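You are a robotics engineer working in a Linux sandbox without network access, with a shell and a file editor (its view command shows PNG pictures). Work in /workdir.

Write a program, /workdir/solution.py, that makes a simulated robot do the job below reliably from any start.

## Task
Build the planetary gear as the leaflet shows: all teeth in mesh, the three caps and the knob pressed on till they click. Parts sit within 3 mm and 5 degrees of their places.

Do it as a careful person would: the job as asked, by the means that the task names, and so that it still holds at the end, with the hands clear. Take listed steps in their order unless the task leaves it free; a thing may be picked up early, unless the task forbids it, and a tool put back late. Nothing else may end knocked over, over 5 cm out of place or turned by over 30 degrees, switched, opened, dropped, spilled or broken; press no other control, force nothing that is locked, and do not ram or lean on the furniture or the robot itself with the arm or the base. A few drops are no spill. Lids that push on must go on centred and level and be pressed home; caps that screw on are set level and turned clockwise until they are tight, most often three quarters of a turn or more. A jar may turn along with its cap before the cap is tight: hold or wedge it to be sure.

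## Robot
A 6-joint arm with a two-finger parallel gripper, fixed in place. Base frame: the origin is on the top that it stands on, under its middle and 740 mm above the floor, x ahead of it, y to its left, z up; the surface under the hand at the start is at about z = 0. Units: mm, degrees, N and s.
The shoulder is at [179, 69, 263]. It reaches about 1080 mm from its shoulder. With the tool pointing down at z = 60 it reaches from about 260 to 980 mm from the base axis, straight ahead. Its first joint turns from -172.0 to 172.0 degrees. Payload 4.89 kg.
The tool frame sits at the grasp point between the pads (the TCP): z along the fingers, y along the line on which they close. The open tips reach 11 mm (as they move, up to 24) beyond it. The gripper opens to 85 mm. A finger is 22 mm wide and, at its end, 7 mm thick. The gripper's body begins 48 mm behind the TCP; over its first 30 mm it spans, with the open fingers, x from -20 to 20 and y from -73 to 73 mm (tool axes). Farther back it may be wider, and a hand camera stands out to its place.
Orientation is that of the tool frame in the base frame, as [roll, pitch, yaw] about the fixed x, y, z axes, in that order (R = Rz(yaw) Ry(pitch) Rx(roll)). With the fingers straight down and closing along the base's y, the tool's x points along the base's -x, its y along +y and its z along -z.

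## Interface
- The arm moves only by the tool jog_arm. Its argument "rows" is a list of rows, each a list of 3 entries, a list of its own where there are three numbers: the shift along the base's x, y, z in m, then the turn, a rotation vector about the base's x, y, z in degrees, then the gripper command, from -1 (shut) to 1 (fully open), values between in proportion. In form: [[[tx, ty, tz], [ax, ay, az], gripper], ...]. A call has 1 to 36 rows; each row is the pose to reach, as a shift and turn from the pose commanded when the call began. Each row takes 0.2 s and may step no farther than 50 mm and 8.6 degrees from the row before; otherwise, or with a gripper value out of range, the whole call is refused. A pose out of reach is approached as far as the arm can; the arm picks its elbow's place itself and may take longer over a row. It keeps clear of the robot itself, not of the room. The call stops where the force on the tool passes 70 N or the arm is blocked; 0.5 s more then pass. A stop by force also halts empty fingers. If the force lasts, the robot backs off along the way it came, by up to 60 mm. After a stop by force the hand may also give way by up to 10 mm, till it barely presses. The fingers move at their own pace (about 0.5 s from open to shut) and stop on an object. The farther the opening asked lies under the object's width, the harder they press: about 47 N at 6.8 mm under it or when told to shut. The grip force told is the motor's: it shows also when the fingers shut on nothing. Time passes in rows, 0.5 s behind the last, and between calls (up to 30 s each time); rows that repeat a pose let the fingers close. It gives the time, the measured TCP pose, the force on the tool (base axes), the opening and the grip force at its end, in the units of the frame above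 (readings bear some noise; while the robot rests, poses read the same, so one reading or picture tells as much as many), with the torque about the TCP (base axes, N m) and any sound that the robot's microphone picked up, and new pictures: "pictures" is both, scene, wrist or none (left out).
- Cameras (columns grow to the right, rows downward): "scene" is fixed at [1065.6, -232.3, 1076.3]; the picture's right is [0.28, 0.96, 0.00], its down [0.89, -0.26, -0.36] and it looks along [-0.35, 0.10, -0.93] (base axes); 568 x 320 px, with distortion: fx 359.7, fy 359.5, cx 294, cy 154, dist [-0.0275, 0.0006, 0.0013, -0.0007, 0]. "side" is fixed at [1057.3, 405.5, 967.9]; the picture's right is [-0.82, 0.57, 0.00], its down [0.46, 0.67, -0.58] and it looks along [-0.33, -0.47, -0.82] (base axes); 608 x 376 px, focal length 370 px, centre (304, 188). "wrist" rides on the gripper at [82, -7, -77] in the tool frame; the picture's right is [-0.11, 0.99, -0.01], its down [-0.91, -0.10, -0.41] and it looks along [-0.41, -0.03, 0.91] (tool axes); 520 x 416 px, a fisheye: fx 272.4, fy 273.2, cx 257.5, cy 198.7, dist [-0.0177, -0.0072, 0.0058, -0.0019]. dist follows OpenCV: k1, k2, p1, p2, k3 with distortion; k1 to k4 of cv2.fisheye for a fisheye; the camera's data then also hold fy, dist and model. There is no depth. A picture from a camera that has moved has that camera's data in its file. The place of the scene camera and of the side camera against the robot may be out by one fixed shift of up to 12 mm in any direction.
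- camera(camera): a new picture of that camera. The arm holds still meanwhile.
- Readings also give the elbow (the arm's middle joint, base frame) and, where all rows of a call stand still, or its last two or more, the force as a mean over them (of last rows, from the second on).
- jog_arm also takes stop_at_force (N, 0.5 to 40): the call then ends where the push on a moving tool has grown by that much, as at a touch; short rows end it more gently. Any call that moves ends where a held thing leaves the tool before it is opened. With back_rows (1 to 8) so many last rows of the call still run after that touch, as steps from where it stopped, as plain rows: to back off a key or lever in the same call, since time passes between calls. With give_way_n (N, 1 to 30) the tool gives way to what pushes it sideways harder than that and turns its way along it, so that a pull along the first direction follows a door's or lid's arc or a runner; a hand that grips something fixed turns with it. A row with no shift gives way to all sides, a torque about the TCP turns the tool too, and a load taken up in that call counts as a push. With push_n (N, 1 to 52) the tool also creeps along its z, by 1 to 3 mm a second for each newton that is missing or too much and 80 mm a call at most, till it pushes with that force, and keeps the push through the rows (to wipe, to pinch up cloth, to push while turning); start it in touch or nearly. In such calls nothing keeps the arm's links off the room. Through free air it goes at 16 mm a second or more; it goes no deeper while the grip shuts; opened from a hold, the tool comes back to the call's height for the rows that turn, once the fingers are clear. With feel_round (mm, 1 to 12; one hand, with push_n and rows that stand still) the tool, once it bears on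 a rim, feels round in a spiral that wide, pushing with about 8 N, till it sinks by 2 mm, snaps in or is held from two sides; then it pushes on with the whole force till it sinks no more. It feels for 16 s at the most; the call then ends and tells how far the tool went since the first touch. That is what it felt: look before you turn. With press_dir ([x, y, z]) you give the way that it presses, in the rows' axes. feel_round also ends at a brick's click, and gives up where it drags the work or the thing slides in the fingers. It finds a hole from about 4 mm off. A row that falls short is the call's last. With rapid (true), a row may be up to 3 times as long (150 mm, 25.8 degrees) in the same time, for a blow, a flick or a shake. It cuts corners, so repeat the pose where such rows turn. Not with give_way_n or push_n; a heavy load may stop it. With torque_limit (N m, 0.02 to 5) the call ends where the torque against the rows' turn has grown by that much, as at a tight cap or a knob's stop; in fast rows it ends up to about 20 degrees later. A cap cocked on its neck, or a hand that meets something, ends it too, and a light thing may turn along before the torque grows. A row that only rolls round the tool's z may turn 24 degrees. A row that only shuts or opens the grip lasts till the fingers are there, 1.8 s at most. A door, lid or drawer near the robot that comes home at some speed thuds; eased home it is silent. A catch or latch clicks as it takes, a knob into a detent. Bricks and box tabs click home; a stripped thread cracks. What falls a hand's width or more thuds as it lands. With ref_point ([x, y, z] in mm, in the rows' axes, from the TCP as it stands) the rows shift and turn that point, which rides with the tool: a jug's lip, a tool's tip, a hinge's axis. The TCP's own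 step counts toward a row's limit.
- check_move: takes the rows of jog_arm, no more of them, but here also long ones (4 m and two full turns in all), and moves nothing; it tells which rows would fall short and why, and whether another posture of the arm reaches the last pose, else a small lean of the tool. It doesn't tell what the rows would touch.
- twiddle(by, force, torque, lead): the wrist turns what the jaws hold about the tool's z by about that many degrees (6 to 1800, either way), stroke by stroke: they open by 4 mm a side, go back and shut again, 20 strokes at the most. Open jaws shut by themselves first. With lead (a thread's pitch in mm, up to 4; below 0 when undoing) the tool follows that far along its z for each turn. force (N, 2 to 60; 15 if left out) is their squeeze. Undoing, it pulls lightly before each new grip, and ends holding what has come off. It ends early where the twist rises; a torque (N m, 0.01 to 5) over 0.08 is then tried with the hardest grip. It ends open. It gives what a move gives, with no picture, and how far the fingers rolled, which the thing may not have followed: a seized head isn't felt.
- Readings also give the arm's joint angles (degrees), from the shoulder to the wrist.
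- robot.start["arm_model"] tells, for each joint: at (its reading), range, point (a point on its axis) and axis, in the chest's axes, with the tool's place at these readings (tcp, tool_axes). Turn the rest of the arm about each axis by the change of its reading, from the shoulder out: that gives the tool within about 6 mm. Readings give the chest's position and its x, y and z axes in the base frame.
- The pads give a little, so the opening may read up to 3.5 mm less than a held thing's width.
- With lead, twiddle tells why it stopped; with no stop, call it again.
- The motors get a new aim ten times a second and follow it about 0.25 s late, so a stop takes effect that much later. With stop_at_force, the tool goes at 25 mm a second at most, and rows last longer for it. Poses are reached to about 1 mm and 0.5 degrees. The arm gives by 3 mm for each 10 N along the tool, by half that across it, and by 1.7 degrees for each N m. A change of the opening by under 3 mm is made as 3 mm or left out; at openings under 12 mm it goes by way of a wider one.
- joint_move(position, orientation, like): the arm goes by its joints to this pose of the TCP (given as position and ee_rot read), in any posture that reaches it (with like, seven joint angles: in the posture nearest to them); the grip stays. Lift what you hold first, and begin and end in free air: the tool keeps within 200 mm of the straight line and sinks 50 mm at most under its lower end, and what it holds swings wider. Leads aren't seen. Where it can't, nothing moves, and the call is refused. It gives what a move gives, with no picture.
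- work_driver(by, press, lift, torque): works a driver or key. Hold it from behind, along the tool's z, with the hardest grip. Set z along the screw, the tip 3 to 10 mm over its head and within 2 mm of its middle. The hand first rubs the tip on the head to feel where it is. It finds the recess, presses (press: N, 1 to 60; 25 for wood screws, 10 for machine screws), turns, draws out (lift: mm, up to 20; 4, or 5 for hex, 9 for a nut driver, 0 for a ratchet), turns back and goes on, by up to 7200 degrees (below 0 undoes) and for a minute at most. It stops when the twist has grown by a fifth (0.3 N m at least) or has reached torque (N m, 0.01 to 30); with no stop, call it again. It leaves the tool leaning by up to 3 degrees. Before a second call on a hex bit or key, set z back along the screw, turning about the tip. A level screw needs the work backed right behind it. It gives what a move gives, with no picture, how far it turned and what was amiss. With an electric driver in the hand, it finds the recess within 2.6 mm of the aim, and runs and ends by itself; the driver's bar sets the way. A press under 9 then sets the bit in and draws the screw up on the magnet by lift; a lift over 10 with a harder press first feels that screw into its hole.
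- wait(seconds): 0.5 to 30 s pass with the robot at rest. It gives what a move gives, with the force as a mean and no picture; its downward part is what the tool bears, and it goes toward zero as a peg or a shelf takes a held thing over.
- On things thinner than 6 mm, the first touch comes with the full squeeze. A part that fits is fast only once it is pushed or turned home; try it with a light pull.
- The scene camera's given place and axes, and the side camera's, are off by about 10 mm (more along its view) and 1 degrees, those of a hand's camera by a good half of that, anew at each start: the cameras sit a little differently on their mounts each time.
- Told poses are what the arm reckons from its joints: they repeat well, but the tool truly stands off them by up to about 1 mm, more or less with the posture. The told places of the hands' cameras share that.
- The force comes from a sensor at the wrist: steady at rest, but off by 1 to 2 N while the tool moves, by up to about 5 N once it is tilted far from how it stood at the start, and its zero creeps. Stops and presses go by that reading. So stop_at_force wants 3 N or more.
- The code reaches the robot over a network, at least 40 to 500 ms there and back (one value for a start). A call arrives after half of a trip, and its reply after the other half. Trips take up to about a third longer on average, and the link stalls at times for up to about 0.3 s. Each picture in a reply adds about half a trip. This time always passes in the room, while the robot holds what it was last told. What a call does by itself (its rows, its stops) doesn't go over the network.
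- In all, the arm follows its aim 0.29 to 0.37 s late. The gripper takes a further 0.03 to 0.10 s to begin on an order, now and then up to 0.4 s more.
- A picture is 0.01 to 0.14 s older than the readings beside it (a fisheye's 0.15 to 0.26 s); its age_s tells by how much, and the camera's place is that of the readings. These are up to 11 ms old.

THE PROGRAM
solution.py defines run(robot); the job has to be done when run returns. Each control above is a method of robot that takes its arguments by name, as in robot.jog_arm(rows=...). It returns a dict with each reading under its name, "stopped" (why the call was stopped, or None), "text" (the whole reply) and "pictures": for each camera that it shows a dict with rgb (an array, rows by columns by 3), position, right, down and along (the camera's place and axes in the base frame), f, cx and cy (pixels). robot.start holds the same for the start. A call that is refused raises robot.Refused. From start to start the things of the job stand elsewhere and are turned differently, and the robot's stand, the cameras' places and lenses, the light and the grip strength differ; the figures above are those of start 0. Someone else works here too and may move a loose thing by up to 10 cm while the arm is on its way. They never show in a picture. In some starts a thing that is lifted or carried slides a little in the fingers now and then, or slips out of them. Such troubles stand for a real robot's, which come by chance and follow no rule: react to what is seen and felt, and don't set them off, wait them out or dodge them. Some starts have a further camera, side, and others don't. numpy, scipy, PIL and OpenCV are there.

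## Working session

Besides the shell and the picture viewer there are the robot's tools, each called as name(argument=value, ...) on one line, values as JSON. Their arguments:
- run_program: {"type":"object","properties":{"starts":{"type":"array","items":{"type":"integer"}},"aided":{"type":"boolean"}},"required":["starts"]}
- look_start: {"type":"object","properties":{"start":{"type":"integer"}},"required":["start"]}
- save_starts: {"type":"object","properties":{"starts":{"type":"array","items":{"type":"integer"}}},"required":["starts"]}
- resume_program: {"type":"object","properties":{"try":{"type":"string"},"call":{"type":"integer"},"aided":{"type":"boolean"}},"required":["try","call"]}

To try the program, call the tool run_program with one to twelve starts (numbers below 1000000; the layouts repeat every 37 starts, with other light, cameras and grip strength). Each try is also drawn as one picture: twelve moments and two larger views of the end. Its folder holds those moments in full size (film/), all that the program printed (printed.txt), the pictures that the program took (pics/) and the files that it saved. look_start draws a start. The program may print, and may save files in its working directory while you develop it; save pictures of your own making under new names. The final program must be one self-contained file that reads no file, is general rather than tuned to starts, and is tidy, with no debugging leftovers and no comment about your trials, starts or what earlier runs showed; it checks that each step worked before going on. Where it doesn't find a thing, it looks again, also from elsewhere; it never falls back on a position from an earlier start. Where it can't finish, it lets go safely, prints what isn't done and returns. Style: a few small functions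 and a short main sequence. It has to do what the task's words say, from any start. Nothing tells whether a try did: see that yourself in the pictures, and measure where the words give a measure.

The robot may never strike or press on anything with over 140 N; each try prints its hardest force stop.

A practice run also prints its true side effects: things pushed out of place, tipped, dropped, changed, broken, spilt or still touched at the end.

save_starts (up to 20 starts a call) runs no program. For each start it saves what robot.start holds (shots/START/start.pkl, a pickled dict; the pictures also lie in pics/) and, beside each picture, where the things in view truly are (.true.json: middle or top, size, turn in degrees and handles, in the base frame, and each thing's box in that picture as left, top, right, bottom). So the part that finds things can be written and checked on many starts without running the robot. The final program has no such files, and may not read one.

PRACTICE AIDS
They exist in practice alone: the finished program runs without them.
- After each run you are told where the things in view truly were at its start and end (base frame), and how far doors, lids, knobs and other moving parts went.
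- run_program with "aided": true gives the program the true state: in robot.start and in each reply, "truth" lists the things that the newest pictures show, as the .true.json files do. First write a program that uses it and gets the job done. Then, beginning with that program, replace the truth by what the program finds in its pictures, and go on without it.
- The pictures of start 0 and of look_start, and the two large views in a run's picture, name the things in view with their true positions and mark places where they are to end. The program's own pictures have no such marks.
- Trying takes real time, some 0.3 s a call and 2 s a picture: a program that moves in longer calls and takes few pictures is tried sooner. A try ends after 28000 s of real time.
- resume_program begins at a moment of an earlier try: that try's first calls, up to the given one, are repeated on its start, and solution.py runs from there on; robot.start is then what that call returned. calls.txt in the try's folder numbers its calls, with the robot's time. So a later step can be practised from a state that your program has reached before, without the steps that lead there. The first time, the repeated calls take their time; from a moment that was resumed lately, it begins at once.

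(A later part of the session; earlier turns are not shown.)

```bash
cd /workdir && ls && wc -l src/* && cat src/a_geometry.py src/b_shapes.py src/c_vision.py
```

```text
bak
build.sh
dev.py
ed.py
ex
lint.py
mont.py
pics
runs
shots
solution.py
src
start0
summ.py
t1.py
t10.py
t11.py
t12.py
t13.py
t14.py
t15.py
t16.py
t17.py
t18.py
t2.py
t3.py
t4.py
t5.py
t6.py
t7.py
t8.py
t9.py
tab.py
tr.py
v
   95 src/a_geometry.py
   91 src/b_shapes.py
  190 src/c_vision.py
  142 src/d_kinematics.py
   77 src/e_survey.py
   73 src/f_spot.py
  124 src/g_arm.py
  187 src/h_bench.py
  270 src/i_work.py
 1249 total
"""Builds the planetary gear: ring, planets, sun, carrier, caps and knob.

Lengths are in mm and angles in degrees; poses are 4 x 4 matrices in the base frame.
"""
from collections import namedtuple
from contextlib import suppress
from itertools import product

import cv2
import numpy as np
from numpy.linalg import inv, norm
from scipy.ndimage import gaussian_filter, map_coordinates
from scipy.optimize import minimize
from scipy.spatial.transform import Rotation


class Trouble(Exception):
    """A step did not work out."""


# ---------------------------------------------------------------- geometry

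def frame(position=(0, 0, 0), turn=(0, 0, 0)):
    """The pose with this position and rotation vector."""
    pose = np.eye(4)
    pose[:3, :3] = cv2.Rodrigues(np.radians(turn))[0]
    pose[:3, 3] = position
    return pose


def spin(angle):
    return frame(turn=(0, 0, angle))


def raised(pose, height):
    return frame((0, 0, height)) @ pose


def nudged(pose, step):
    """The pose shifted by step[:3] and turned about its own origin by step[3:6]."""
    moved = frame(turn=step[3:6]) @ pose
    moved[:3, 3] = pose[:3, 3] + step[:3]
    return moved


def step_between(start, end):
    turn = Rotation.from_matrix(end[:3, :3] @ start[:3, :3].T).as_rotvec(degrees=True)
    return np.r_[end[:3, 3] - start[:3, 3], turn]


def apply(pose, points):
    return np.asarray(points, float) @ pose[:3, :3].T + pose[:3, 3]


def polar(radius, angle):
    return np.stack([radius * np.cos(np.radians(angle)), radius * np.sin(np.radians(angle))], -1)


def bearing(vector):
    return np.degrees(np.arctan2(vector[1], vector[0]))


def yaw_of(pose):
    return bearing(pose[:, 0])


def tilt_of(pose):
    return np.degrees(np.arccos(np.clip(pose[2, 2], -1, 1)))


def wrapped(angle, period=360):
    return (angle + period / 2) % period - period / 2


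def unit(vectors):
    return vectors / np.maximum(norm(vectors, axis=-1, keepdims=True), 1e-9)


def descend(cost, start, steps):
    """The nearest minimum of a cost and its values, found from first steps of these sizes."""
    simplex = start + np.vstack([np.zeros(len(steps)), np.diag(steps)])
    found = minimize(cost, start, method="Nelder-Mead", options=dict(initial_simplex=simplex, xatol=1, fatol=0.002))
    return found.fun, found.x


def by_cost(options):
    """The things of (cost, thing) pairs, the cheapest first and the impossible ones left out."""
    return [thing for cost, thing in sorted(options, key=lambda option: option[0]) if cost < np.inf]


def at_height(points, z):
    points = np.asarray(points, float)
    return np.concatenate([points, np.full(points.shape[:-1] + (1,), z)], -1)


# ---------------------------------------------------------------- the kit's shapes

AXLE_RADIUS = 40.5
AXLE_ANGLES = (0, 120, 240)
TEETH = {"ring": 42, "planet": 15, "sun": 12}


def disc(radius, centre=(0, 0)):
    return centre + polar(radius, np.linspace(0, 360, int(24 + 1.5 * radius), endpoint=False))


def star(count, flank):
    """An outline of equal teeth or arms; flank lists (radius, half width) from root to tip."""
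    flank = np.array(flank, float)
    one = at_height(np.vstack([flank * (1, -1), flank[::-1]]), 0)
    return np.vstack([apply(spin(360 * k / count), one)[:, :2] for k in range(count)])


def along_outline(outline, spacing):
    """Points spread along a closed outline, and its direction at each."""
    sides = np.roll(outline, -1, 0) - outline
    ends = np.cumsum(norm(sides, axis=1))
    marks = np.arange(spacing / 2, ends[-1], spacing)
    side = np.searchsorted(ends, marks)
    ways = unit(sides[side])
    return outline[side] + sides[side] - ways * (ends[side] - marks)[:, None], ways


class Shape:
    """A stack of upright prisms (outline, bottom, top) with holes that go right through."""
    CELL = 0.25

    def __init__(self, scale, period, prisms, holes=(), spacing=1.0):
        self.period, self.spacing = period, spacing
        self.prisms = [(o * scale, a * scale, b * scale) for o, a, b in [*prisms, *holes]]
        self.radius = max(norm(o, axis=1).max() for o, _, _ in self.prisms)
        self.height = max(top for _, _, top in self.prisms)
        size = 2 * int(self.radius / self.CELL) + 9
        self.low, self.high = np.full((size, size), 1e3), np.full((size, size), -1e3)
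        rims = []
        for k, (outline, bottom, top) in enumerate(self.prisms):
            inside = cv2.fillPoly(np.zeros((size, size), np.uint8), [self.cells(outline)], 1) > 0
            self.low[inside] = np.minimum(self.low[inside], bottom)
            self.high[inside] = np.maximum(self.high[inside], top) if k < len(prisms) else -1e3
            points, ways = along_outline(outline, spacing)
            rims += [np.c_[at_height(points, z), at_height(ways, 0)]
                     for z in ((bottom, top) if top - bottom > 4 else (top,))]
        self.high = cv2.erode(self.high, np.ones((3, 3)))
        self.rims = np.vstack(rims)
        self.some_rims = self.rims[::len(self.rims) // 80, :3]

    def cells(self, points):
        size = len(self.low)
        return np.clip(np.round(points[..., :2] / self.CELL) + size // 2, 0, size - 1).astype(np.int32)

    def edges(self, eye):
        """Points on the edges that show from an eye in the shape's frame, and their directions."""
        edges = [self.rims]
        for outline, bottom, top in self.prisms:
            sides, sight = np.roll(outline, -1, 0) - outline, eye[:2] - outline
            facing = sides[:, 0] * sight[:, 1] > sides[:, 1] * sight[:, 0]
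            corners = outline[(facing != np.roll(facing, 1)) & (norm(sight, axis=1) > 0.3 * abs(eye[2]))]
            edges += [np.c_[corners, np.tile((z, 0, 0, 1), (len(corners), 1))]
                      for z in np.arange(bottom + 2, top - 1.5, 1.5 * self.spacing)]
        points, ways = np.hsplit(np.vstack(edges), 2)
        rays = points[:, None] + unit(eye - points)[:, None] * np.geomspace(0.8, 90, 36)[:, None]
        column, row = np.moveaxis(self.cells(rays), -1, 0)
        hidden = ((rays[..., 2] > self.low[row, column]) & (rays[..., 2] < self.high[row, column])).any(1)
        return points[~hidden], ways[~hidden]


def kit_shapes(scale):
    """The parts with their origins under their middles; the plate's is on its top."""
    axles = [polar(AXLE_RADIUS, angle) for angle in AXLE_ANGLES]
    arm = [(7.6, 12.9), (10, 11.2), (12, 9)] + [(AXLE_RADIUS, 0) + polar(9, a) for a in range(90, 0, -20)]
    return {
        "plate": Shape(scale, 90, [(polar(95 * 2 ** 0.5, np.arange(45, 360, 90)), -10.3, -1)], spacing=3),
        "axles": Shape(scale, 120, [(disc(5, c), 0, 27) for c in axles] + [(disc(3, c), 28, 47.5) for c in axles]),
        "ring": Shape(scale, 360 / 42, [(disc(78), 0, 14)],
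                      [(star(42, [(66.7, 2.9), (60.3, 0.9)]), 0, 12.5)], spacing=1.7),
        "planet": Shape(scale, 24, [(star(15, [(18.6, 2.2), (22, 2.0), (25.1, 0.7)]), 0, 11.5),
                                    (disc(18.75), 11.5, 14), (disc(10), 14, 26)], [(disc(5.4), 0, 26)]),
        "sun": Shape(scale, 30, [(star(12, [(14.1, 2.0), (17.5, 2.0), (20.6, 0.7)]), 0, 11.5),
                                 (disc(14.25), 11.5, 14), (disc(7), 14, 57), (disc(4.5), 58, 67.3)]),
        "carrier": Shape(scale, 120, [(star(3, arm), 0, 10)],
                         [(disc(7.5), 0, 10)] + [(disc(3.5, c), 0, 10) for c in axles], spacing=1.3),
        "cap": Shape(scale, 0, [(disc(8), 0, 15)], spacing=0.6),
        "knob": Shape(scale, 0, [(disc(12), 0, 10), (disc(22.6), 10, 23)]),
    }


# ---------------------------------------------------------------- measuring in pictures

def tip_reach(gap):
    """How far the fingertips stand beyond the TCP; they swing on 57 mm links."""
    return np.sqrt(57.2 ** 2 - (gap / 2 - 5.6) ** 2) - 33


def sample(image, pixels):
    pixels = pixels.astype(np.float32)
    return cv2.remap(image, pixels[..., 0], pixels[..., 1], cv2.INTER_LINEAR)


class View:
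    """A picture with its camera; a wrist view also knows the tool's pose and the fingers."""

    def __init__(self, picture, tool=None, gap=None, mount_error=np.eye(4)):
        self.lens, self.tool, self.gap = picture, tool, gap
        self.told = frame(picture["position"])
        self.told[:3, :3] = Rotation.from_matrix(np.c_[picture["right"], picture["down"], picture["along"]]).as_matrix()
        self.rgb = cv2.GaussianBlur(np.asarray(picture["rgb"], np.float32), (0, 0), 0.6)
        self.slopes = [cv2.Scharr(self.rgb, -1, 1 - k, k, scale=1 / 32) for k in (0, 1)]
        self.pose = self.told
        self.clear = np.zeros(self.rgb.shape[:2], np.float32)
        self.clear[3:-3, 3:-3] = 1
        if tool is not None:
            self.remount(mount_error)
            self.mask_hand()

    def remount(self, mount_error):
        self.pose = self.tool @ mount_error @ inv(self.tool) @ self.told

    def mask_hand(self):
        """Marks the fingers, the palm and the fisheye's black corners as showing nothing."""
        half, tip = self.gap / 2, tip_reach(self.gap)
        boxes = [((-11.5, 11.5), (half, half + 8), (tip + 0.5, tip - 20)),
                 ((-11.5, 11.5), (half, half + 16), (tip - 20, tip - 42)),
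                 ((-20, 20), (half - 2, half + 32), (tip - 42, tip - 70)),
                 ((-30, 30), (0, 75), (-48, -70))]
        for (xs, ys, zs), side in product(boxes, (1, -1)):
            corners = self.pixels(apply(self.tool, np.array(list(product(xs, ys, zs))) * (1, side, 1)))
            hull = cv2.convexHull(np.round(corners).astype(np.int32))
            cv2.fillPoly(self.clear, [hull], 0)
            cv2.polylines(self.clear, [hull], True, 0, 5)
        rows, columns = np.indices(self.clear.shape)
        self.clear[np.hypot(rows - rows.mean(), columns - columns.mean()) > 0.53 * columns.max()] = 0

    def pixels(self, points):
        x, y, z = np.moveaxis(apply(inv(self.pose), points), -1, 0)
        k = self.lens.get("dist", np.zeros(5))
        if self.lens.get("model") == "fisheye":
            off = np.maximum(np.hypot(x, y), 1e-9)
            angle = np.arctan2(off, z)
            gain = angle * np.polyval([k[3], k[2], k[1], k[0], 1], np.minimum(angle, 1.4) ** 2) / off
            u, v = x * gain, y * gain
        else:
            x, y = np.clip([x, y] / np.maximum(z, 1), -1.3, 1.3)
            r2 = x * x + y * y
            gain = np.polyval([k[4], k[1], k[0], 1], r2) + 2 * k[2] * y + 2 * k[3] * x
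            u, v = x * gain + k[3] * r2, y * gain + k[2] * r2
        return np.stack([self.lens["f"] * u + self.lens["cx"],
                         self.lens.get("fy", self.lens["f"]) * v + self.lens["cy"]], -1)

    def colours(self, points):
        """The colours at a grid of points, and whether each point is in plain view."""
        pixels = self.pixels(points)
        return sample(self.rgb, pixels), sample(self.clear, pixels) > 0.99

    def light(self, pose, radius):
        """The mean brightness on a circle round the pose's z axis."""
        return self.colours(apply(pose, at_height(disc(radius), 0))[None])[0].mean() + 1

    def outline(self, shape, pose):
        """The shape's edge points in view, their pixels and the edges' normals there."""
        points, ways = shape.edges(apply(inv(pose), self.pose[:3, 3]))
        pixels = self.pixels(apply(pose, points))
        normals = unit(self.pixels(apply(pose, points + 0.1 * ways)) - pixels)[:, ::-1] * (1, -1)
        shown = sample(self.clear, pixels[None])[0] > 0.99
        shown[0] |= not shown.any()
        return points[shown], pixels[shown], normals[shown]

    def contrast(self, pixels, normals):
        """The colour slope across each edge, for a row of pixels per edge point."""
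        return norm(sum(sample(self.slopes[k], pixels) * normals[:, k, None, None] for k in (0, 1)), axis=-1)

    def edge_match(self, pixels, normals):
        """Near 1 on an edge that runs the expected way, near 0 on plain or random ground."""
        across = self.contrast(pixels, normals)
        along = self.contrast(pixels, normals[:, ::-1] * (1, -1))
        return (across - along) / (across + along + 5)

    def nearest_edges(self, shape, pose, reach):
        """Pairs the shape's edge points with the picture's edges up to reach pixels away."""
        points, pixels, normals = self.outline(shape, pose)
        steps = np.arange(-reach - 1, reach + 1.5)
        slope = self.contrast(pixels[:, None] + normals[:, None] * steps[:, None], normals)
        before, here, after = slope[:, :-2], slope[:, 1:-1], slope[:, 2:]
        merit = here * ((here >= before) & (here > after) & (here > 2.5)) * np.exp(-(steps[1:-1] / reach) ** 2)
        best = np.arange(len(points)), merit.argmax(1)
        offset = steps[1:-1][best[1]] + 0.5 * ((after - before) / np.maximum(2 * here - before - after, 1e-3))[best]
        found = pixels + normals * np.clip(offset, -reach - 1, reach + 1)[:, None]
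        weight = np.maximum(self.edge_match(found[:, None], normals)[:, 0], 0) * (merit[best] > 0)
        return points, found, normals, weight

    def misfit(self, pose, pairs, scale=1):
        points, found, normals, _ = pairs
        return ((self.pixels(apply(pose, points * scale)) - found) * normals).sum(1)

    def agreement(self, shape, pose):
        """How much of the shape's outline lies on edges of the picture, from 0 to 1."""
        pairs = self.nearest_edges(shape, pose, 2)
        return (pairs[3] * np.exp(-(self.misfit(pose, pairs) / 1.2) ** 2)).sum() / max(len(pairs[3]), 25)


def agreement(views, shape, pose):
    return np.mean([view.agreement(shape, pose) for view in views])


def search(view, shape, poses, radius, spacing=1.0):
    """The best match among these poses, each shifted over the bench by up to radius."""
    marks = np.arange(-radius, radius + spacing / 2, spacing)
    shifts = np.array(list(product(marks, marks)))
    found = []
    for pose in poses:
        points, pixels, normals = view.outline(shape, pose)
        some = np.unique(np.linspace(0, len(points) - 1, 250).astype(int))
        flow = np.stack([view.pixels(apply(pose, points[some]) + way) - pixels[some] for way in np.eye(3)[:2]], 1)
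        match = view.edge_match(pixels[some, None] + shifts @ flow, normals[some]).sum(0) / max(len(some), 25)
        found.append((-match.max(), frame(at_height(shifts[match.argmax()], 0)) @ pose))
    return by_cost(found)[0]


def solve(misfit, weight, values, slack):
    """Robust least squares; slack tells how far from zero each value is expected to lie."""
    weight = weight * 400 / max(weight.sum(), 50)
    for _ in range(4):
        errors = misfit(values)
        slopes = np.stack([(misfit(values + 1e-3 * way) - errors) * 1e3 for way in np.eye(len(values))], 1)
        trust = weight / (1 + (errors / max(0.4, 1.5 * np.median(np.abs(errors)))) ** 2)
        stiffness = 1 / np.maximum(slack, 1e-4) ** 2
        values = values - np.linalg.solve(slopes.T * trust @ slopes + np.diag(stiffness),
                                          slopes.T @ (trust * errors) + stiffness * values)
    return values


def refine(views, shape, pose, slack, reaches=(3, 2, 2)):
    """Moves the pose, within slack (x, y, z and three turns), onto the pictures' edges."""
    step = np.zeros(6)
    for reach in reaches:
        pairs = [view.nearest_edges(shape, nudged(pose, step), reach) for view in views]

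        def misfit(values):
            return np.concatenate([v.misfit(nudged(pose, values), p) for v, p in zip(views, pairs)])
        step = solve(misfit, np.concatenate([p[3] for p in pairs]), step, np.array(slack))
    return nudged(pose, step)


def calibrate(views, plate, scale):
    """Fits the plate's pose, the kit's scale and the wrist camera's mount to several views."""
    values = np.zeros(13)
    slack = np.array([20, 20, 20, 0.02, 0.02, 10, 5, 5, 5, 0.7, 0.7, 0.7, 10])
    shape = kit_shapes(scale)["plate"]
    seen = [refine([view], shape, search(view, shape, [plate], 30, 1.5), (9, 9, 9, 1, 1, 2), (9, 6, 4, 2))
            for view in views]
    for reach in (3, 4, 2, 2):
        grown = 1 + values[12] / 100
        shape = kit_shapes(scale * grown)["plate"]
        pairs = [view.nearest_edges(shape, pose, reach) for view, pose in zip(views, seen)]

        def misfit(trial):
            for view in views:
                view.remount(frame(trial[6:9], trial[9:12]))
            return np.concatenate([v.misfit(nudged(plate, trial), p, (1 + trial[12] / 100) / grown)
                                   for v, p in zip(views, pairs)])
        values = solve(misfit, np.concatenate([p[3] for p in pairs]), values, slack)
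        misfit(values)
        seen = [nudged(plate, values)] * len(views)
    return seen[0], scale * (1 + values[12] / 100), frame(values[6:9], values[9:12])


def alike(shape, pose):
    """The poses in which the part is just the same as in this one."""
    return [pose @ spin(angle) for angle in np.arange(0, 359, shape.period or 15)]


def turns_of(shape, pose, spacing=1.3):
    """The pose turned through one period of the shape, in steps of spacing at its rim."""
    count = int(np.radians(shape.period) * shape.radius / spacing) + 1
    return [pose @ spin(shape.period * k / count) for k in range(count)]
```

```bash
cd /workdir && cat src/d_kinematics.py src/e_survey.py src/f_spot.py
```

```text
# ---------------------------------------------------------------- the arm's reach and room

SHOULDER = np.array([60.0, 0.0, 263.0])
UPPER_ARM, FOREARM, WRIST_ASIDE, WRIST_LINK, HAND = 425.0, 392.0, 134.0, 100.0, 242.0
DOWN = frame(turn=(0, 180, 0))


def to_posture(tool):
    """Swing, the wrist's reach and rise in the arm's plane, and the hand's pitch, cant and roll."""
    x, z = tool[:3, 0], tool[:3, 2]
    wrist = tool[:3, 3] - HAND * z - SHOULDER
    swing = bearing(wrist) - np.degrees(np.arcsin(min(WRIST_ASIDE / norm(wrist[:2]), 1)))
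    ahead, aside = spin(swing)[:3, :2].T
    link = unit(np.cross(z, aside))
    root = wrist - WRIST_LINK * link
    return np.array([swing, root @ ahead, root[2], bearing((link @ ahead, link[2])),
                     np.degrees(np.arcsin(z @ aside)), bearing((-link @ x, np.cross(-link, x) @ z))])


def wrist_frame(posture):
    swing, reach, rise, pitch = posture[:4]
    return frame(SHOULDER, (0, 0, swing)) @ frame((reach, WRIST_ASIDE, rise), (0, -pitch, 0))


def from_posture(posture):
    return (wrist_frame(posture) @ frame((WRIST_LINK, 0, 0), (posture[4], 0, 0)) @ DOWN
            @ frame((0, 0, HAND), (0, 0, posture[5])))


def in_reach(posture):
    swing, reach, rise, _, cant, roll = posture
    return reach > 150 and np.hypot(reach, rise) < 809 and max(abs(swing), abs(roll)) < 169 and abs(cant) < 60


def hand_balls(gap):
    """The fingers, palm, camera and flange as balls (x, y, z, radius) in the tool frame."""
    half, tip = gap / 2, tip_reach(gap)
    side = [(x, half + 3.5, tip - 3.5, 3.5) for x in (-8, 0, 8)]
    side += [(x, half + r, tip - back, r) for x in (-6, 6) for back, r in ((13, 5), (27, 7))]
    side += [(0, half + 16, tip - 48, 16), (0, 35 + 0.22 * gap, -48, 20), (0, 22, -68, 22)]
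    middle = [(84, 0, -88, 30), (55, 0, -115, 30), (0, 0, -100, 40), (0, 0, -140, 44), (0, 0, -185, 48)]
    return np.vstack([side, np.multiply(side, (1, -1, 1, 1)), middle])


def moved_balls(pose, balls):
    return np.c_[apply(pose, balls[:, :3]), balls[:, 3]]


def arm_balls(posture):
    """The upper arm, forearm and wrist as balls in the base frame."""
    swing, reach, rise = posture[:3]
    span = np.hypot(reach, rise)
    bend = np.arccos(np.clip((UPPER_ARM ** 2 + span ** 2 - FOREARM ** 2) / (2 * UPPER_ARM * span), -1, 1))
    x, z = polar(UPPER_ARM, bearing((reach, rise)) + np.degrees(bend))
    links = np.vstack([np.linspace((x / 3, 138, z / 3, 40), (x, 138, z, 40), 14),
                       np.linspace((x, 150, z, 59), (x, 20, z, 59), 5),
                       np.linspace((x, 7, z, 44), (reach, 7, rise, 40), 14)])
    wrist = np.array([(0, -WRIST_ASIDE, 0, 52), (0, -65, 0, 45), (0, 0, 0, 55), (WRIST_LINK, 0, 0, 55)])
    return np.vstack([moved_balls(frame(SHOULDER, (0, 0, swing)), links), moved_balls(wrist_frame(posture), wrist)])


def block(pose, low, high, rounding=0):
    """An obstacle: the box between two corners in a frame, grown sideways by rounding."""
    middle = np.add(low, high) / 2
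    return np.r_[inv(pose @ frame(middle))[:3].ravel(), high - middle, rounding]


def post(pose, radius, top):
    return block(pose, (0, 0, 0), (0, 0, top), radius)


def floor(level):
    return post(frame((0, 0, level - 600)), 3000, 600)


def distances(blocks, balls):
    """How far each ball is from each obstacle; below zero where they overlap."""
    blocks = np.array(blocks)
    local = blocks[:, :12].reshape(-1, 3, 4) @ np.c_[balls[:, :3], np.ones(len(balls))].T
    x, y, z = np.moveaxis(np.abs(local) - blocks[:, 12:15, None], 1, 0)

    def beyond(a, b):
        return np.hypot(np.maximum(a, 0), np.maximum(b, 0)) + np.minimum(np.maximum(a, b), 0)
    return beyond(beyond(x, y) - blocks[:, 15:], z) - balls[:, 3]


def sweep(start, end):
    """Tool poses from one posture to the other, in steps that fit a row."""
    count = 1
    while True:
        poses = [from_posture(posture) for posture in np.linspace(start, end, count + 1)]
        steps = np.array([step_between(a, b) for a, b in zip(poses, poses[1:])])
        excess = max(norm(steps[:, :3], axis=1).max() / 42, norm(steps[:, 3:], axis=1).max() / 7.5)
        if excess <= 1:
            return poses[1:] if excess > 1e-3 else []
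        count = int(count * excess) + 1


def lifted(tool, level):
    """The tool's posture raised to a level, and drawn in if the arm is too short for that."""
    posture = to_posture(raised(tool, max(level - tool[2, 3], 0)))
    posture[1] = min(posture[1], np.sqrt(811 ** 2 - posture[2] ** 2))
    return posture


class Room:
    """What the arm has to keep clear of: fixtures by name, and the loose parts."""

    def __init__(self):
        self.fixtures = {"bench": floor(300),
                         "stand": block(frame(), (-147, -212, 0), (147, 137, 102)),
                         "column": post(frame((*SHOULDER[:2], 0)), 80, 350),
                         "pole": post(frame((-90, -170, 0)), 36, 1500)}
        self.loose = []

    def gaps(self, tool, hand):
        balls = np.vstack([moved_balls(tool, hand), arm_balls(to_posture(tool))])
        return distances([*self.fixtures.values(), *self.loose], balls).min(1)

    def awkwardness(self, tool, hand):
        """A cost that grows near obstacles and joint limits, and is infinite beyond them."""
        posture = to_posture(tool)
        gaps = self.gaps(tool, hand) if in_reach(posture) else np.array([-1])
        if gaps[:len(self.fixtures)].min() < 0:
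            return np.inf
        return ((30 * np.exp(-gaps / 3) + 6 * np.exp(-gaps / 25)).sum() + 8 * np.exp((abs(posture[5]) - 169) / 10)
                + 8 * np.exp((np.hypot(*posture[1:3]) - 809) / 15) + 8 * np.exp((150 - posture[1]) / 25))

    def route(self, start, goal, hand):
        """The lowest way from start to goal that passes over everything, or None."""
        least = np.minimum(np.minimum(self.gaps(start, hand), self.gaps(goal, hand)) - 1.5, 14)
        for order, lift in product(range(3), (0, 25, 50, 80, 120, 170, 230, 300, 380)):
            up, over = (lifted(pose, min(start[2, 3], goal[2, 3]) + lift) for pose in (start, goal))
            corner = (up, np.r_[over[0], up[1:]], np.r_[up[0], over[1:]])[order]
            stops = [to_posture(start), up, corner, over, to_posture(goal)]
            path = [start] + [pose for a, b in zip(stops, stops[1:]) for pose in sweep(a, b)]
            halfway = (nudged(a, step_between(a, b) / 2) for a, b in zip(path, path[1:]))
            if all((self.gaps(pose, hand) >= least).all() for pose in [*path, *halfway]):
                return path[1:] or [goal]
        return None


# ---------------------------------------------------------------- finding things roughly

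LEAFLET_SLOPE, LEAFLET_LENGTH, LEAFLET_DEPTH = 60, 0.73, 0.47   # lengths as parts of its width
# Its print as blots: place across and up, half width and height, darkness.
LEAFLET_PRINT = [(0.36, 0.49, .10, .05, .8), (0.12, 0.46, .09, .06, .55), (-0.12, 0.46, .09, .055, .5),
                 (-0.36, 0.45, .09, .05, .4), (0.36, 0.08, .12, .07, .4), (0.12, 0.07, .12, .07, .45),
                 (-0.12, 0.17, .09, .05, .8), (-0.36, 0.16, .10, .09, .8), (0.18, 0.69, .33, .022, .5)]


def grid(centre, half, cell):
    marks = np.arange(-half, half + cell / 2, cell)
    return np.stack(np.meshgrid(marks, marks), -1) + centre


def peaks(score, width):
    """Row and column of each local maximum, the highest first."""
    rows, columns = np.nonzero((score == cv2.dilate(score, np.ones((width, width)))) & (score > 0))
    return sorted(zip(rows, columns), key=lambda at: -score[at])


def plate_guesses(views):
    """Places of dark grey, plain patches of the plate's size on lighter ground, best first."""
    ground, cell = grid(SHOULDER[:2], 1100, 10), 10
    total = np.zeros(ground.shape[:2], np.float32)
    for view in views:
        rgb, shown = view.colours(at_height(ground, 0))
        light = np.log(rgb.mean(2) + 5)
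        tint = cv2.blur(np.log((rgb.max(2) + 5) / (rgb.min(2) + 5)), (11, 11))
        inner = cv2.blur(light, (11, 11))
        spread = np.sqrt(np.abs(cv2.blur(light ** 2, (11, 11)) - inner ** 2))
        around = [np.roll(cv2.blur(light, (3, 3)), np.round(polar(160 / cell, a)).astype(int), (0, 1))
                  for a in range(0, 360, 30)]
        score = np.minimum(np.sort(around, 0)[2] - inner, 0.5) - spread - np.maximum(tint - 0.3, 0)
        total += cv2.dilate(np.maximum(score, 0) * cv2.erode(shown.astype(np.float32), np.ones((11, 11))),
                            np.ones((3, 3)))
    distance = norm(ground - SHOULDER[:2], axis=-1)
    total = cv2.GaussianBlur(total * ((distance > 300) & (distance < 950)), (0, 0), 2)
    return [ground[at] for at in peaks(total, 21)[:3]]


def match_plate(view, guess):
    """How well a plate near the guess agrees with the picture, its pose and the kit's scale."""
    fits = []
    for scale in (0.92, 0.96, 1.0, 1.04, 1.08):
        shape = kit_shapes(scale)["plate"]
        pose = search(view, shape, turns_of(shape, frame((*guess, 7)), 6), 60, 2.5)
        pose = refine([view], shape, pose, (10, 10, 15, 0, 0, 5), (5, 3, 2))
        fits.append((view.agreement(shape, pose) - abs(pose[2, 3] - 7) / 300, pose, scale))
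    return max(fits, key=lambda fit: fit[0])


def leaflet_guesses(plate):
    """Leaflets all round the plate, each as x and y of its foot, the way it leans, and its width."""
    return [(*(plate[:2, 3] + polar(away, way) + polar(aside, way + 90)), way, 420)
            for way, away, aside in product(range(0, 360, 9), range(110, 330, 20), range(-150, 151, 25))]


def match_leaflet(views, guesses, level):
    """Improves the likeliest guesses until the leaflet's print fits the pictures."""
    across, up = np.meshgrid(np.linspace(-.49, .49, 40), np.linspace(.01, LEAFLET_LENGTH - .01, 30))
    ink = sum(dark / (1 + (((across - a) / w) ** 2 + ((up - u) / h) ** 2) ** 3) for a, u, w, h, dark in LEAFLET_PRINT)
    face = apply(frame(turn=(0, -LEAFLET_SLOPE, 0)), at_height(np.stack([up, across], -1), 0))

    def mismatch(leaflet, views=views):
        x, y, way, width = leaflet
        total = 0
        for view in views:
            rgb, shown = view.colours(apply(frame((x, y, level), (0, 0, way)), face * width))
            if shown.mean() > 0.2:
                light = rgb.mean(2)[shown]
                total += np.cov(light, ink[shown])[0, 1] / (light.std() + 1) / ink[shown].std() * shown.mean()
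        return total

    likeliest = sorted(guesses, key=lambda leaflet: mismatch(leaflet, views[:1]))[:8]
    return by_cost(descend(mismatch, guess, (12, 12, 4, 20)) for guess in likeliest)[0]


# Hue and its spread for the coloured parts.
HUES = {"ring": (217, 30), "planet": (47, 14), "knob": (26, 13), "sun": (0, 18)}
# From above, a part fills the band between the first two radii and leaves the other one free.
FOOTPRINTS = {"ring": (66, 76, 84, 96), "planet": (8, 19, 33, 42), "knob": (0, 19, 30, 40),
              "sun": (0, 14, 30, 40), "carrier": (9, 15, 40, 60), "cap": (0, 6, 17, 24)}
Sighting = namedtuple("Sighting", "kind pose match")
LIKELY = 1.05   # the match from which a sighting is taken for a real part


def likeness(rgb, shown):
    """For each kind of part, how much each pixel looks like it against the grey bench."""
    grey = rgb[shown & (rgb.min(2) > 0.68 * rgb.max(2))]
    bench = np.percentile(grey, 65, axis=0) if len(grey) else np.full(3, 160)
    hue, saturation, light = cv2.split(cv2.cvtColor(np.float32((rgb + 6) / (bench + 6)), cv2.COLOR_RGB2HSV))
    vivid = np.clip((saturation - 0.17) / 0.15, 0, 1) * np.clip(light * 10 - 2, 0, 1)
    ambient = cv2.medianBlur(np.uint8(np.clip(light * 150, 1, 255)), 31) / 150
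    maps = {kind: vivid * np.exp(-(wrapped(hue - mean) / spread) ** 2) for kind, (mean, spread) in HUES.items()}
    maps["cap"] = (1 - vivid) * np.clip((0.85 - light / ambient) / 0.2, 0, 1)
    maps["carrier"] = (1 - vivid) * np.clip((light / np.maximum(ambient, 0.85) - 1.01) / 0.05, 0, 1)
    return maps


def band_mean(image, shown, inner, outer):
    distance = norm(grid(0, np.ceil(outer), 1), axis=-1)
    band = np.float32((distance >= inner) & (distance <= outer))
    total, count = (cv2.filter2D(np.float32(layer), -1, band) for layer in (image * shown, shown))
    return total / np.maximum(count, 0.8 * band.sum())


def blots(view, bench_z, scale):
    """Kind, place and strength of each patch that has a part's colour and about its size."""
    cell = 2.5
    ground = grid(view.pose[:2, 3], min(1.5 * view.pose[2, 3], 500), cell)
    rgb, shown = view.colours(at_height(ground, bench_z + 12))
    for kind, image in likeness(rgb, shown).items():
        radii = np.array(FOOTPRINTS[kind]) * scale / cell
        score = band_mean(image, shown, *radii[:2]) - 1.2 * band_mean(image, shown, *radii[2:])
        score = cv2.GaussianBlur(score, (0, 0), 1)
        for at in peaks(score - 0.4, int(radii[2]) * 2 + 1):
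            yield kind, ground[at], score[at]


def fit_upright(view, shape, pose, radius):
    """Finds a part that stands near the pose; gives its pose and how well the edges agree."""
    pixel = norm(view.pose[:3, 3] - pose[:3, 3]) / view.lens["f"]
    pose = search(view, shape, turns_of(shape, pose, 2 * pixel), radius, 1.5 * pixel)
    pose = refine([view], shape, pose, (5, 5, 0, 0, 0, 5))
    return pose, view.agreement(shape, pose)


def fit_any_way(views, kind, shape, foot):
    """Finds a part that lies any way up above the foot: first by its colour, then by its edges."""
    cell, half = 2.0, max(shape.radius, shape.height) + 30
    slices = [at_height(grid(foot[:2], half, cell), z) for z in foot[2] + np.arange(0, 100, cell)]
    cloud = np.mean([[likeness(*view.colours(points))[kind] for points in slices] for view in views], 0).T
    cloud = gaussian_filter(cloud ** 2, 1) + gaussian_filter(cloud ** 2, 5)
    middle = frame((0, 0, -shape.height / 2))

    def settled(start):
        def emptiness(step):
            points = apply(nudged(start, step) @ middle, shape.some_rims) - foot + (half, half, 0)
            return -map_coordinates(cloud, points.T / cell, order=1).mean()
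        cost, step = descend(emptiness, np.zeros(6), (8, 8, 15, 25, 25, 25))
        return cost, nudged(start, step) @ middle

    def sharpened(pose):
        pose = refine(views, shape, search(views[0], shape, turns_of(shape, pose), 3), (4, 4, 4, 9, 9, 9), (5, 4, 3, 2))
        return -agreement(views, shape, pose), pose

    turns = Rotation.random(60, random_state=0).as_rotvec(degrees=True)
    return by_cost(map(sharpened, by_cost(settled(frame(foot + (0, 0, 15), turn)) for turn in turns)[:20]))[0]
```

```bash
cd /workdir && cat src/g_arm.py src/h_bench.py
```

```text
# ---------------------------------------------------------------- moving the arm

OPEN = 85.0
STIFFNESS = 2.7   # N for each mm by which the arm is held up


class Arm:
    """Moves the tool through poses and keeps the latest readings."""

    def __init__(self, robot):
        self.robot, self.room, self.mount_error = robot, Room(), np.eye(4)
        self.held, self.load = np.eye(4), np.zeros((0, 4))   # a held part's pose and balls in the tool frame
        self.opening, self.clicked, self.misses = OPEN, False, []
        self.read(robot.start)
        self.aim = self.pose

    def read(self, reply):
        self.reply, self.gap, self.stopped = reply, reply["finger_gap"], reply["stopped"]
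        self.force = np.array(reply.get("mean force", reply["force"]))
        self.clicked |= any(sound in str(reply.get("heard")) for sound in ("snap", "click"))
        self.pose = frame(reply["position"], Rotation.from_euler("xyz", reply["ee_rot"], True).as_rotvec(True))

    def rows(self, poses):
        rows, last = [], np.zeros(3)
        for pose in poses:
            shift, turn = np.split(step_between(self.aim, pose), 2)
            last = min((turn, turn - 360 * unit(turn)), key=lambda way: norm(way - last))
            rows.append([(shift / 1000).tolist(), last.tolist(), float(2 * self.opening / OPEN - 1)])
        return rows

    def follow(self, poses, **options):
        """Runs through the poses; tells whether nothing stopped the arm."""
        size = 36 if options else 20
        for first in range(0, len(poses), size):
            part = poses[first:first + size]
            self.read(self.robot.jog_arm(rows=self.rows(part), **options))
            lag = step_between(part[-1], self.pose)
            self.aim = self.pose if self.stopped or norm(lag) > 2 else nudged(part[-1], lag / 2)
            if self.stopped:
                return False
        return True

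    def line(self, goal, stride=25, **options):
        step = step_between(self.aim, goal)
        count = int(max(norm(step[:3]) / stride, norm(step[3:]) / 7)) + 1
        return self.follow([nudged(self.aim, step * k / count) for k in range(1, count + 1)], **options)

    def settle(self, goal):
        """Goes to a pose close by, as exactly as the joints' friction allows."""
        for _ in range(4):
            self.line(goal)
            if norm(step_between(self.pose, goal)[:2]) < 0.25:
                break

    def rise(self, height):
        return self.line(from_posture(lifted(self.aim, self.aim[2, 3] + height)), 15)

    def grip(self, opening):
        self.opening = min(opening, OPEN)
        self.follow([self.aim] * 3)

    def holding(self):
        return self.gap > self.opening + 3 and self.reply["grip_force"] > 5

    def push(self, depth):
        """Lowers the aim by so much more; the arm's give turns that into force."""
        self.follow([raised(self.aim, -depth)])

    def relax(self):
        """Takes back the aim until the tool hardly presses."""
        if self.force[2] > 6:
            self.push(-self.force[2] / STIFFNESS)
        self.aim = self.pose

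    def hand(self):
        return np.vstack([hand_balls(self.gap), self.load])

    def can_reach(self, goal, hover):
        path = self.room.route(self.pose, raised(goal, hover), self.hand())
        if path is None: log("  no route", to_posture(goal)) #D
        return path and "would fall short" not in self.robot.check_move(rows=self.rows([*path[::-4][::-1], goal]))

    def easiest(self, options, gap, hover, failure):
        """The best of some (cost, tool pose) options that the arm can come down to from so far above."""
        barred, hand, roll = list(self.misses), hand_balls(gap), to_posture(self.pose)[5]
        for tool in by_cost((cost + self.room.awkwardness(tool, hand) + abs(to_posture(tool)[5] - roll) / 40, tool)
                            for cost, tool in options):
            if len(barred) < 40 and all(norm(step_between(tool, other)) > 12 for other in barred):
                if self.can_reach(tool, hover):
                    if hover: log("  chosen", round(self.room.awkwardness(tool, hand)), to_posture(tool), len(barred)) #D
                    return tool
                barred.append(tool)
        raise Trouble(failure)

    def travel(self, goal):
        """Goes to a pose round or over whatever is in between."""
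        path = self.room.route(self.aim, goal, self.hand())
        if path is None or not self.follow(path) or norm(step_between(self.pose, goal)) > 6:
            lost = len(self.load) and not self.holding()
            raise Trouble("the part slipped out of the fingers" if lost else "the arm found no clear way")

    def view(self):
        self.follow([self.aim] * 3, pictures="wrist")
        return View(self.reply["pictures"]["wrist"], self.pose, self.gap, self.mount_error)

    def room_views(self):
        return [View(self.robot.camera(camera=name)["pictures"][name])
                for name in self.robot.start["pictures"] if name != "wrist"]

    def look_at(self, point, depth, ahead, way=None, slant=0):
        """Takes a picture with the point so far beyond the TCP and so far to the camera's side of it.

        As far as the room allows, the camera looks along the way given and the hand leans by the slant.
        """
        options = []
        for yaw, lean, extra in product(range(0, 360, 15), (0, -10, 10, -20, 20, -32, 32), (0, 70)):
            tool = frame(point, (0, 0, yaw)) @ frame(turn=(0, lean, 0)) @ DOWN @ frame((-ahead, 0, -depth - extra))
            off = 0 if way is None else abs(wrapped(yaw - way))
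            options.append((off / 5 + abs(lean - slant) / 2 + extra / 6, tool))
        self.travel(self.easiest(options, OPEN, 0, "the camera cannot get to a place that it has to see"))
        self.opening = OPEN
        return self.view()


# ---------------------------------------------------------------- what is where on the bench

# The edge agreement from which a part counts as recognised in a close view.
SURE = {"ring": 0.25, "planet": 0.25, "sun": 0.23, "carrier": 0.4, "cap": 0.5, "knob": 0.33}


class Bench:
    """The plate, the kit's shapes, the parts that lie about and those that are fitted."""

    def __init__(self, arm):
        self.arm, self.loose, self.fitted, self.level = arm, [], {}, -5
        arm.rise(360 - arm.pose[2, 3])
        views = self.find_plate()
        leaflet = match_leaflet(views, leaflet_guesses(self.plate), self.level)
        self.fence_leaflet(leaflet, margin=18)
        self.measure_plate(views[-1])
        self.fence_plate()
        close = arm.look_at(apply(self.leaflet, (65, 0, 110)), 290, -10, yaw_of(self.leaflet))
        self.fence_leaflet(match_leaflet([close], [leaflet], self.level), margin=5)
        self.note(views[-1])
        for side in (-330, 330):
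            self.scan(self.beside_plate(0, side))

    def find_plate(self):
        arm = self.arm
        for way in (0, -60, 60, -30):
            views = arm.room_views() + [arm.view()]
            for guess in plate_guesses(views):
                with suppress(Trouble):
                    view = arm.look_at((*guess, 0), 360, -10)
                    match, self.plate, self.scale = match_plate(view, guess)
                    log("plate guess", guess, match, ps(self.plate)) #D
                    if match > 0.4:
                        return views + [view]
            arm.look_at((*polar(600, way), 0), 420, -10)
        raise Trouble("the base plate is not in sight")

    def fence_leaflet(self, leaflet, margin):
        x, y, way, width = leaflet
        self.leaflet = frame((x, y, self.level), (0, 0, way))
        log("leaflet", ps(self.leaflet), width, len(SHOTS) - 1) #D
        half, depth = width / 2 + 5 + margin, LEAFLET_DEPTH * width
        self.arm.room.fixtures.update(
            face=block(self.leaflet @ frame(turn=(0, -LEAFLET_SLOPE, 0)), (0, -half, -3 * margin),
                       (LEAFLET_LENGTH * width + margin, half, margin)),
            back=block(self.leaflet, (0.3 * width, -half, 0), (depth + margin, half, 0.5 * width)),
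            rail=block(self.leaflet, (depth - 10, -2000, -50), (2000, 2000, 90)))

    def measure_plate(self, first):
        """Views the plate from several sides, which also shows how the camera sits on the hand."""
        arm, facing = self.arm, yaw_of(self.arm.pose) + 180
        arm.room.fixtures["bench"] = floor(85)
        views = [first] + [arm.look_at(self.plate[:3, 3], 150, 20, facing + turn, slant)
                           for turn, slant in ((0, 0), (0, 20), (90, -20), (180, 20), (180, -10))]
        for _ in range(2):
            self.plate, self.scale, arm.mount_error = calibrate(views, self.plate, self.scale)
        self.shapes, self.level = kit_shapes(self.scale), self.plate[2, 3] - 11.5 * self.scale
        self.plate = max(alike(self.shapes["plate"], self.plate),
                         key=lambda pose: agreement(views, self.shapes["axles"], pose))
        log("plate", ps(self.plate), self.scale, step_between(frame(), arm.mount_error), np.array([v.agreement(self.shapes["plate"], self.plate) for v in views])) #D
        if agreement(views, self.shapes["axles"], self.plate) < 0.2:
            raise Trouble("the base plate could not be measured")

    def fence_plate(self):
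        body, lugs = np.multiply([(95, 95, 0), (117, 11.5, -5.5)], self.scale)
        fixtures = self.arm.room.fixtures
        fixtures.update(bench=floor(self.level - 0.5), pin=post(self.plate, 4, 27 * self.scale),
                        plate=block(self.plate, (*-body[:2], -20), body),
                        lugs=block(self.plate, (*-lugs[:2], -20), lugs))
        fixtures.update({angle: post(self.place(angle, 0), 5, 47.5 * self.scale) for angle in AXLE_ANGLES})

    def place(self, axle, height):
        """The pose at a height on one of the axles, or on the middle pin."""
        spot = (0, 0) if axle is None else polar(AXLE_RADIUS, axle)
        return self.plate @ frame(at_height(spot, height) * self.scale)

    def beside_plate(self, back, side):
        """The spot so far from the plate towards the leaflet and along it."""
        return self.plate[:2, 3] + self.leaflet[:2, :2] @ (back, side)

    def scan(self, spot):
        with suppress(Trouble):
            self.note(self.arm.look_at((*spot, self.level), 300, -10))

    def in_sight(self, view, spot):
        """Whether the view shows this spot of the bench and what is round it."""
        point, eye = at_height(spot, self.level + 12), view.pose[:3, 3]
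        screens = [self.arm.room.fixtures[name] for name in ("stand", "column", "face", "back", "rail")]
        return (norm(spot - self.plate[:2, 3]) < 680 and norm(spot - eye[:2]) < 1.15 * eye[2]
                and view.colours(point + at_height(disc(22), 0)[None])[1].all()
                and distances(screens, at_height(np.linspace(point, eye, 40), 0)).min() > 0)

    def is_built_in(self, kind, spot):
        """Whether a blot is explained by the plate or by a part that is fitted."""
        x, y = np.abs(apply(inv(self.plate), (*spot, 0))[:2]) / self.scale
        return (kind == "cap" and max(x, y) < 97 or kind == "carrier" and np.hypot(x, y - 106) < 16
                or any(step.kind == kind and norm(pose[:2, 3] - spot) < 20 for step, pose in self.fitted.items()))

    def note(self, view):
        """Brings the list of loose parts up to date with what the view shows."""
        fresh = []
        for kind, spot, strength in blots(view, self.level, self.scale):
            if not self.is_built_in(kind, spot) and self.in_sight(view, spot):
                pose, match = fit_upright(view, self.shapes[kind], frame((*spot, self.level)), 14)
                pose = pose if match > 0.6 * SURE[kind] else frame((*spot, self.level))
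                fresh.append(Sighting(kind, pose, strength + min(match / SURE[kind], 1) / 2))
        unseen = [part for part in self.loose if not self.in_sight(view, part.pose[:2, 3])]
        self.loose = []
        for part in sorted(fresh, key=lambda part: 0.2 * (part.kind == "cap") - part.match) + unseen:
            if all(norm(part.pose[:2, 3] - other.pose[:2, 3]) > max(14, 0.5 * self.shapes[other.kind].radius + 8)
                   for other in self.loose):
                self.loose.append(part)
        self.fence_loose()
        log("  loose", view.n, " ".join(f"{p.kind}({p.pose[0,3]:.0f},{p.pose[1,3]:.0f}){p.match:.1f}" for p in self.loose if p.match > 0.9)) #D

    def posts(self, kind, pose):
        """The part as obstacles."""
        if kind in ("ring", "carrier"):
            count, *ends = (12, (69, -18, 0), (69, 18, 14)) if kind == "ring" else (3, (0, 0, 0), (AXLE_RADIUS, 0, 10))
            return [block(pose @ spin(360 * k / count), *np.multiply(ends, self.scale), 9 * self.scale)
                    for k in range(count)]
        return [block(pose, (0, 0, bottom), (0, 0, top), norm(outline, axis=1).max())
                for outline, bottom, top in self.shapes[kind].prisms]

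    def fence_loose(self, without=None):
        self.loose = [part for part in self.loose if part is not without]
        self.arm.room.loose = [each for part in self.loose if part.match > LIKELY
                               for each in self.posts(part.kind, part.pose)]

    def record(self, step, pose):
        self.fitted[step] = pose
        self.arm.room.fixtures.update({(step, k): each for k, each in enumerate(self.posts(step.kind, pose))})

    def examine(self, part):
        """Looks closely at a sighting; gives the part's pose and the views that show it."""
        arm, kind, shape = self.arm, part.kind, self.shapes[part.kind]
        self.fence_loose(without=part)
        views = [arm.look_at(part.pose[:3, 3], *((125, 40) if kind == "ring" else (105, 70)))]
        self.note(views[0])
        near = [(norm(seen.pose[:2, 3] - part.pose[:2, 3]), seen) for seen in self.loose if seen.kind == kind]
        for seen in by_cost(pair for pair in near if pair[0] < 35):
            pose = seen.pose
            log("  examine", views[0].n, ps(pose), round(agreement(views, shape, pose), 2)) #D
            if agreement(views, shape, pose) < SURE[kind] + 0.1 * (kind == "cap"):
                facing = yaw_of(arm.pose) + 180
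                views += [arm.look_at(pose[:3, 3] + (0, 0, 15), 100, 10, facing + turn, 10) for turn in (0, 120, 240)]
                pose = fit_any_way(views, kind, shape, pose[:3, 3])
                log("  any way", ps(pose), round(agreement(views, shape, pose), 2), truth(arm, kind, pose)); REC.append(("any", kind, [v.n for v in views], seen.pose, pose, list(arm.room.fixtures.values()))) #D
            if agreement(views, shape, pose) > 0.6 * SURE[kind]:
                pose = self.right_way_up(kind, pose, views)
                self.fence_loose(without=seen)
                return pose, views
        raise Trouble(f"there is no {kind} here")

    def right_way_up(self, kind, pose, views):
        """Settles which end is the top where the outline cannot tell; a cap has a hole under it."""
        height = self.shapes[kind].height
        flipped = pose @ frame((0, 0, height), (180, 0, 0))
        if kind in ("ring", "carrier", "cap") and tilt_of(pose) > 90:
            pose, flipped = flipped, pose
        if kind != "cap":
            return pose
        ends = [(views[0], flipped)]
        if tilt_of(pose) > 45:
            ends = [(self.arm.look_at(end[:3, 3], 70, 0, bearing(end[:, 2]), 20), end) for end in (flipped, pose)]
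        plain = [view.light(end, 1) / view.light(end, 5.5) for view, end in ends] + [0.8]
        log("  ends", [v.n for v, _ in ends], np.array(plain)); REC.append(("ends", [(v.n, e) for v, e in ends])) #D
        return pose if plain[0] > plain[1] else flipped

    def find(self, kind):
        """The pose of a loose part of this kind and close views of it; searches the bench if need be."""
        places = [(0, 0), (0, -330), (0, 330), *product((-130, 90), (-450, -170, 170, 450))]
        empty = []
        while places:
            least = LIKELY - 0.08 * max(9 - len(places), 0)
            parts = by_cost((norm(part.pose[:2, 3] - self.plate[:2, 3]) - 2000 * min(part.match, 1.2), part)
                            for part in self.loose if part.kind == kind and part.match > least
                            and all(norm(part.pose[:2, 3] - spot) > 20 for spot in empty))
            if parts and len(empty) < 15:
                empty.append(parts[0].pose[:2, 3])
                with suppress(Trouble):
                    return self.examine(parts[0])
            else:
                self.scan(self.beside_plate(*places.pop(0)))
        raise Trouble(f"no {kind} is in sight")
```

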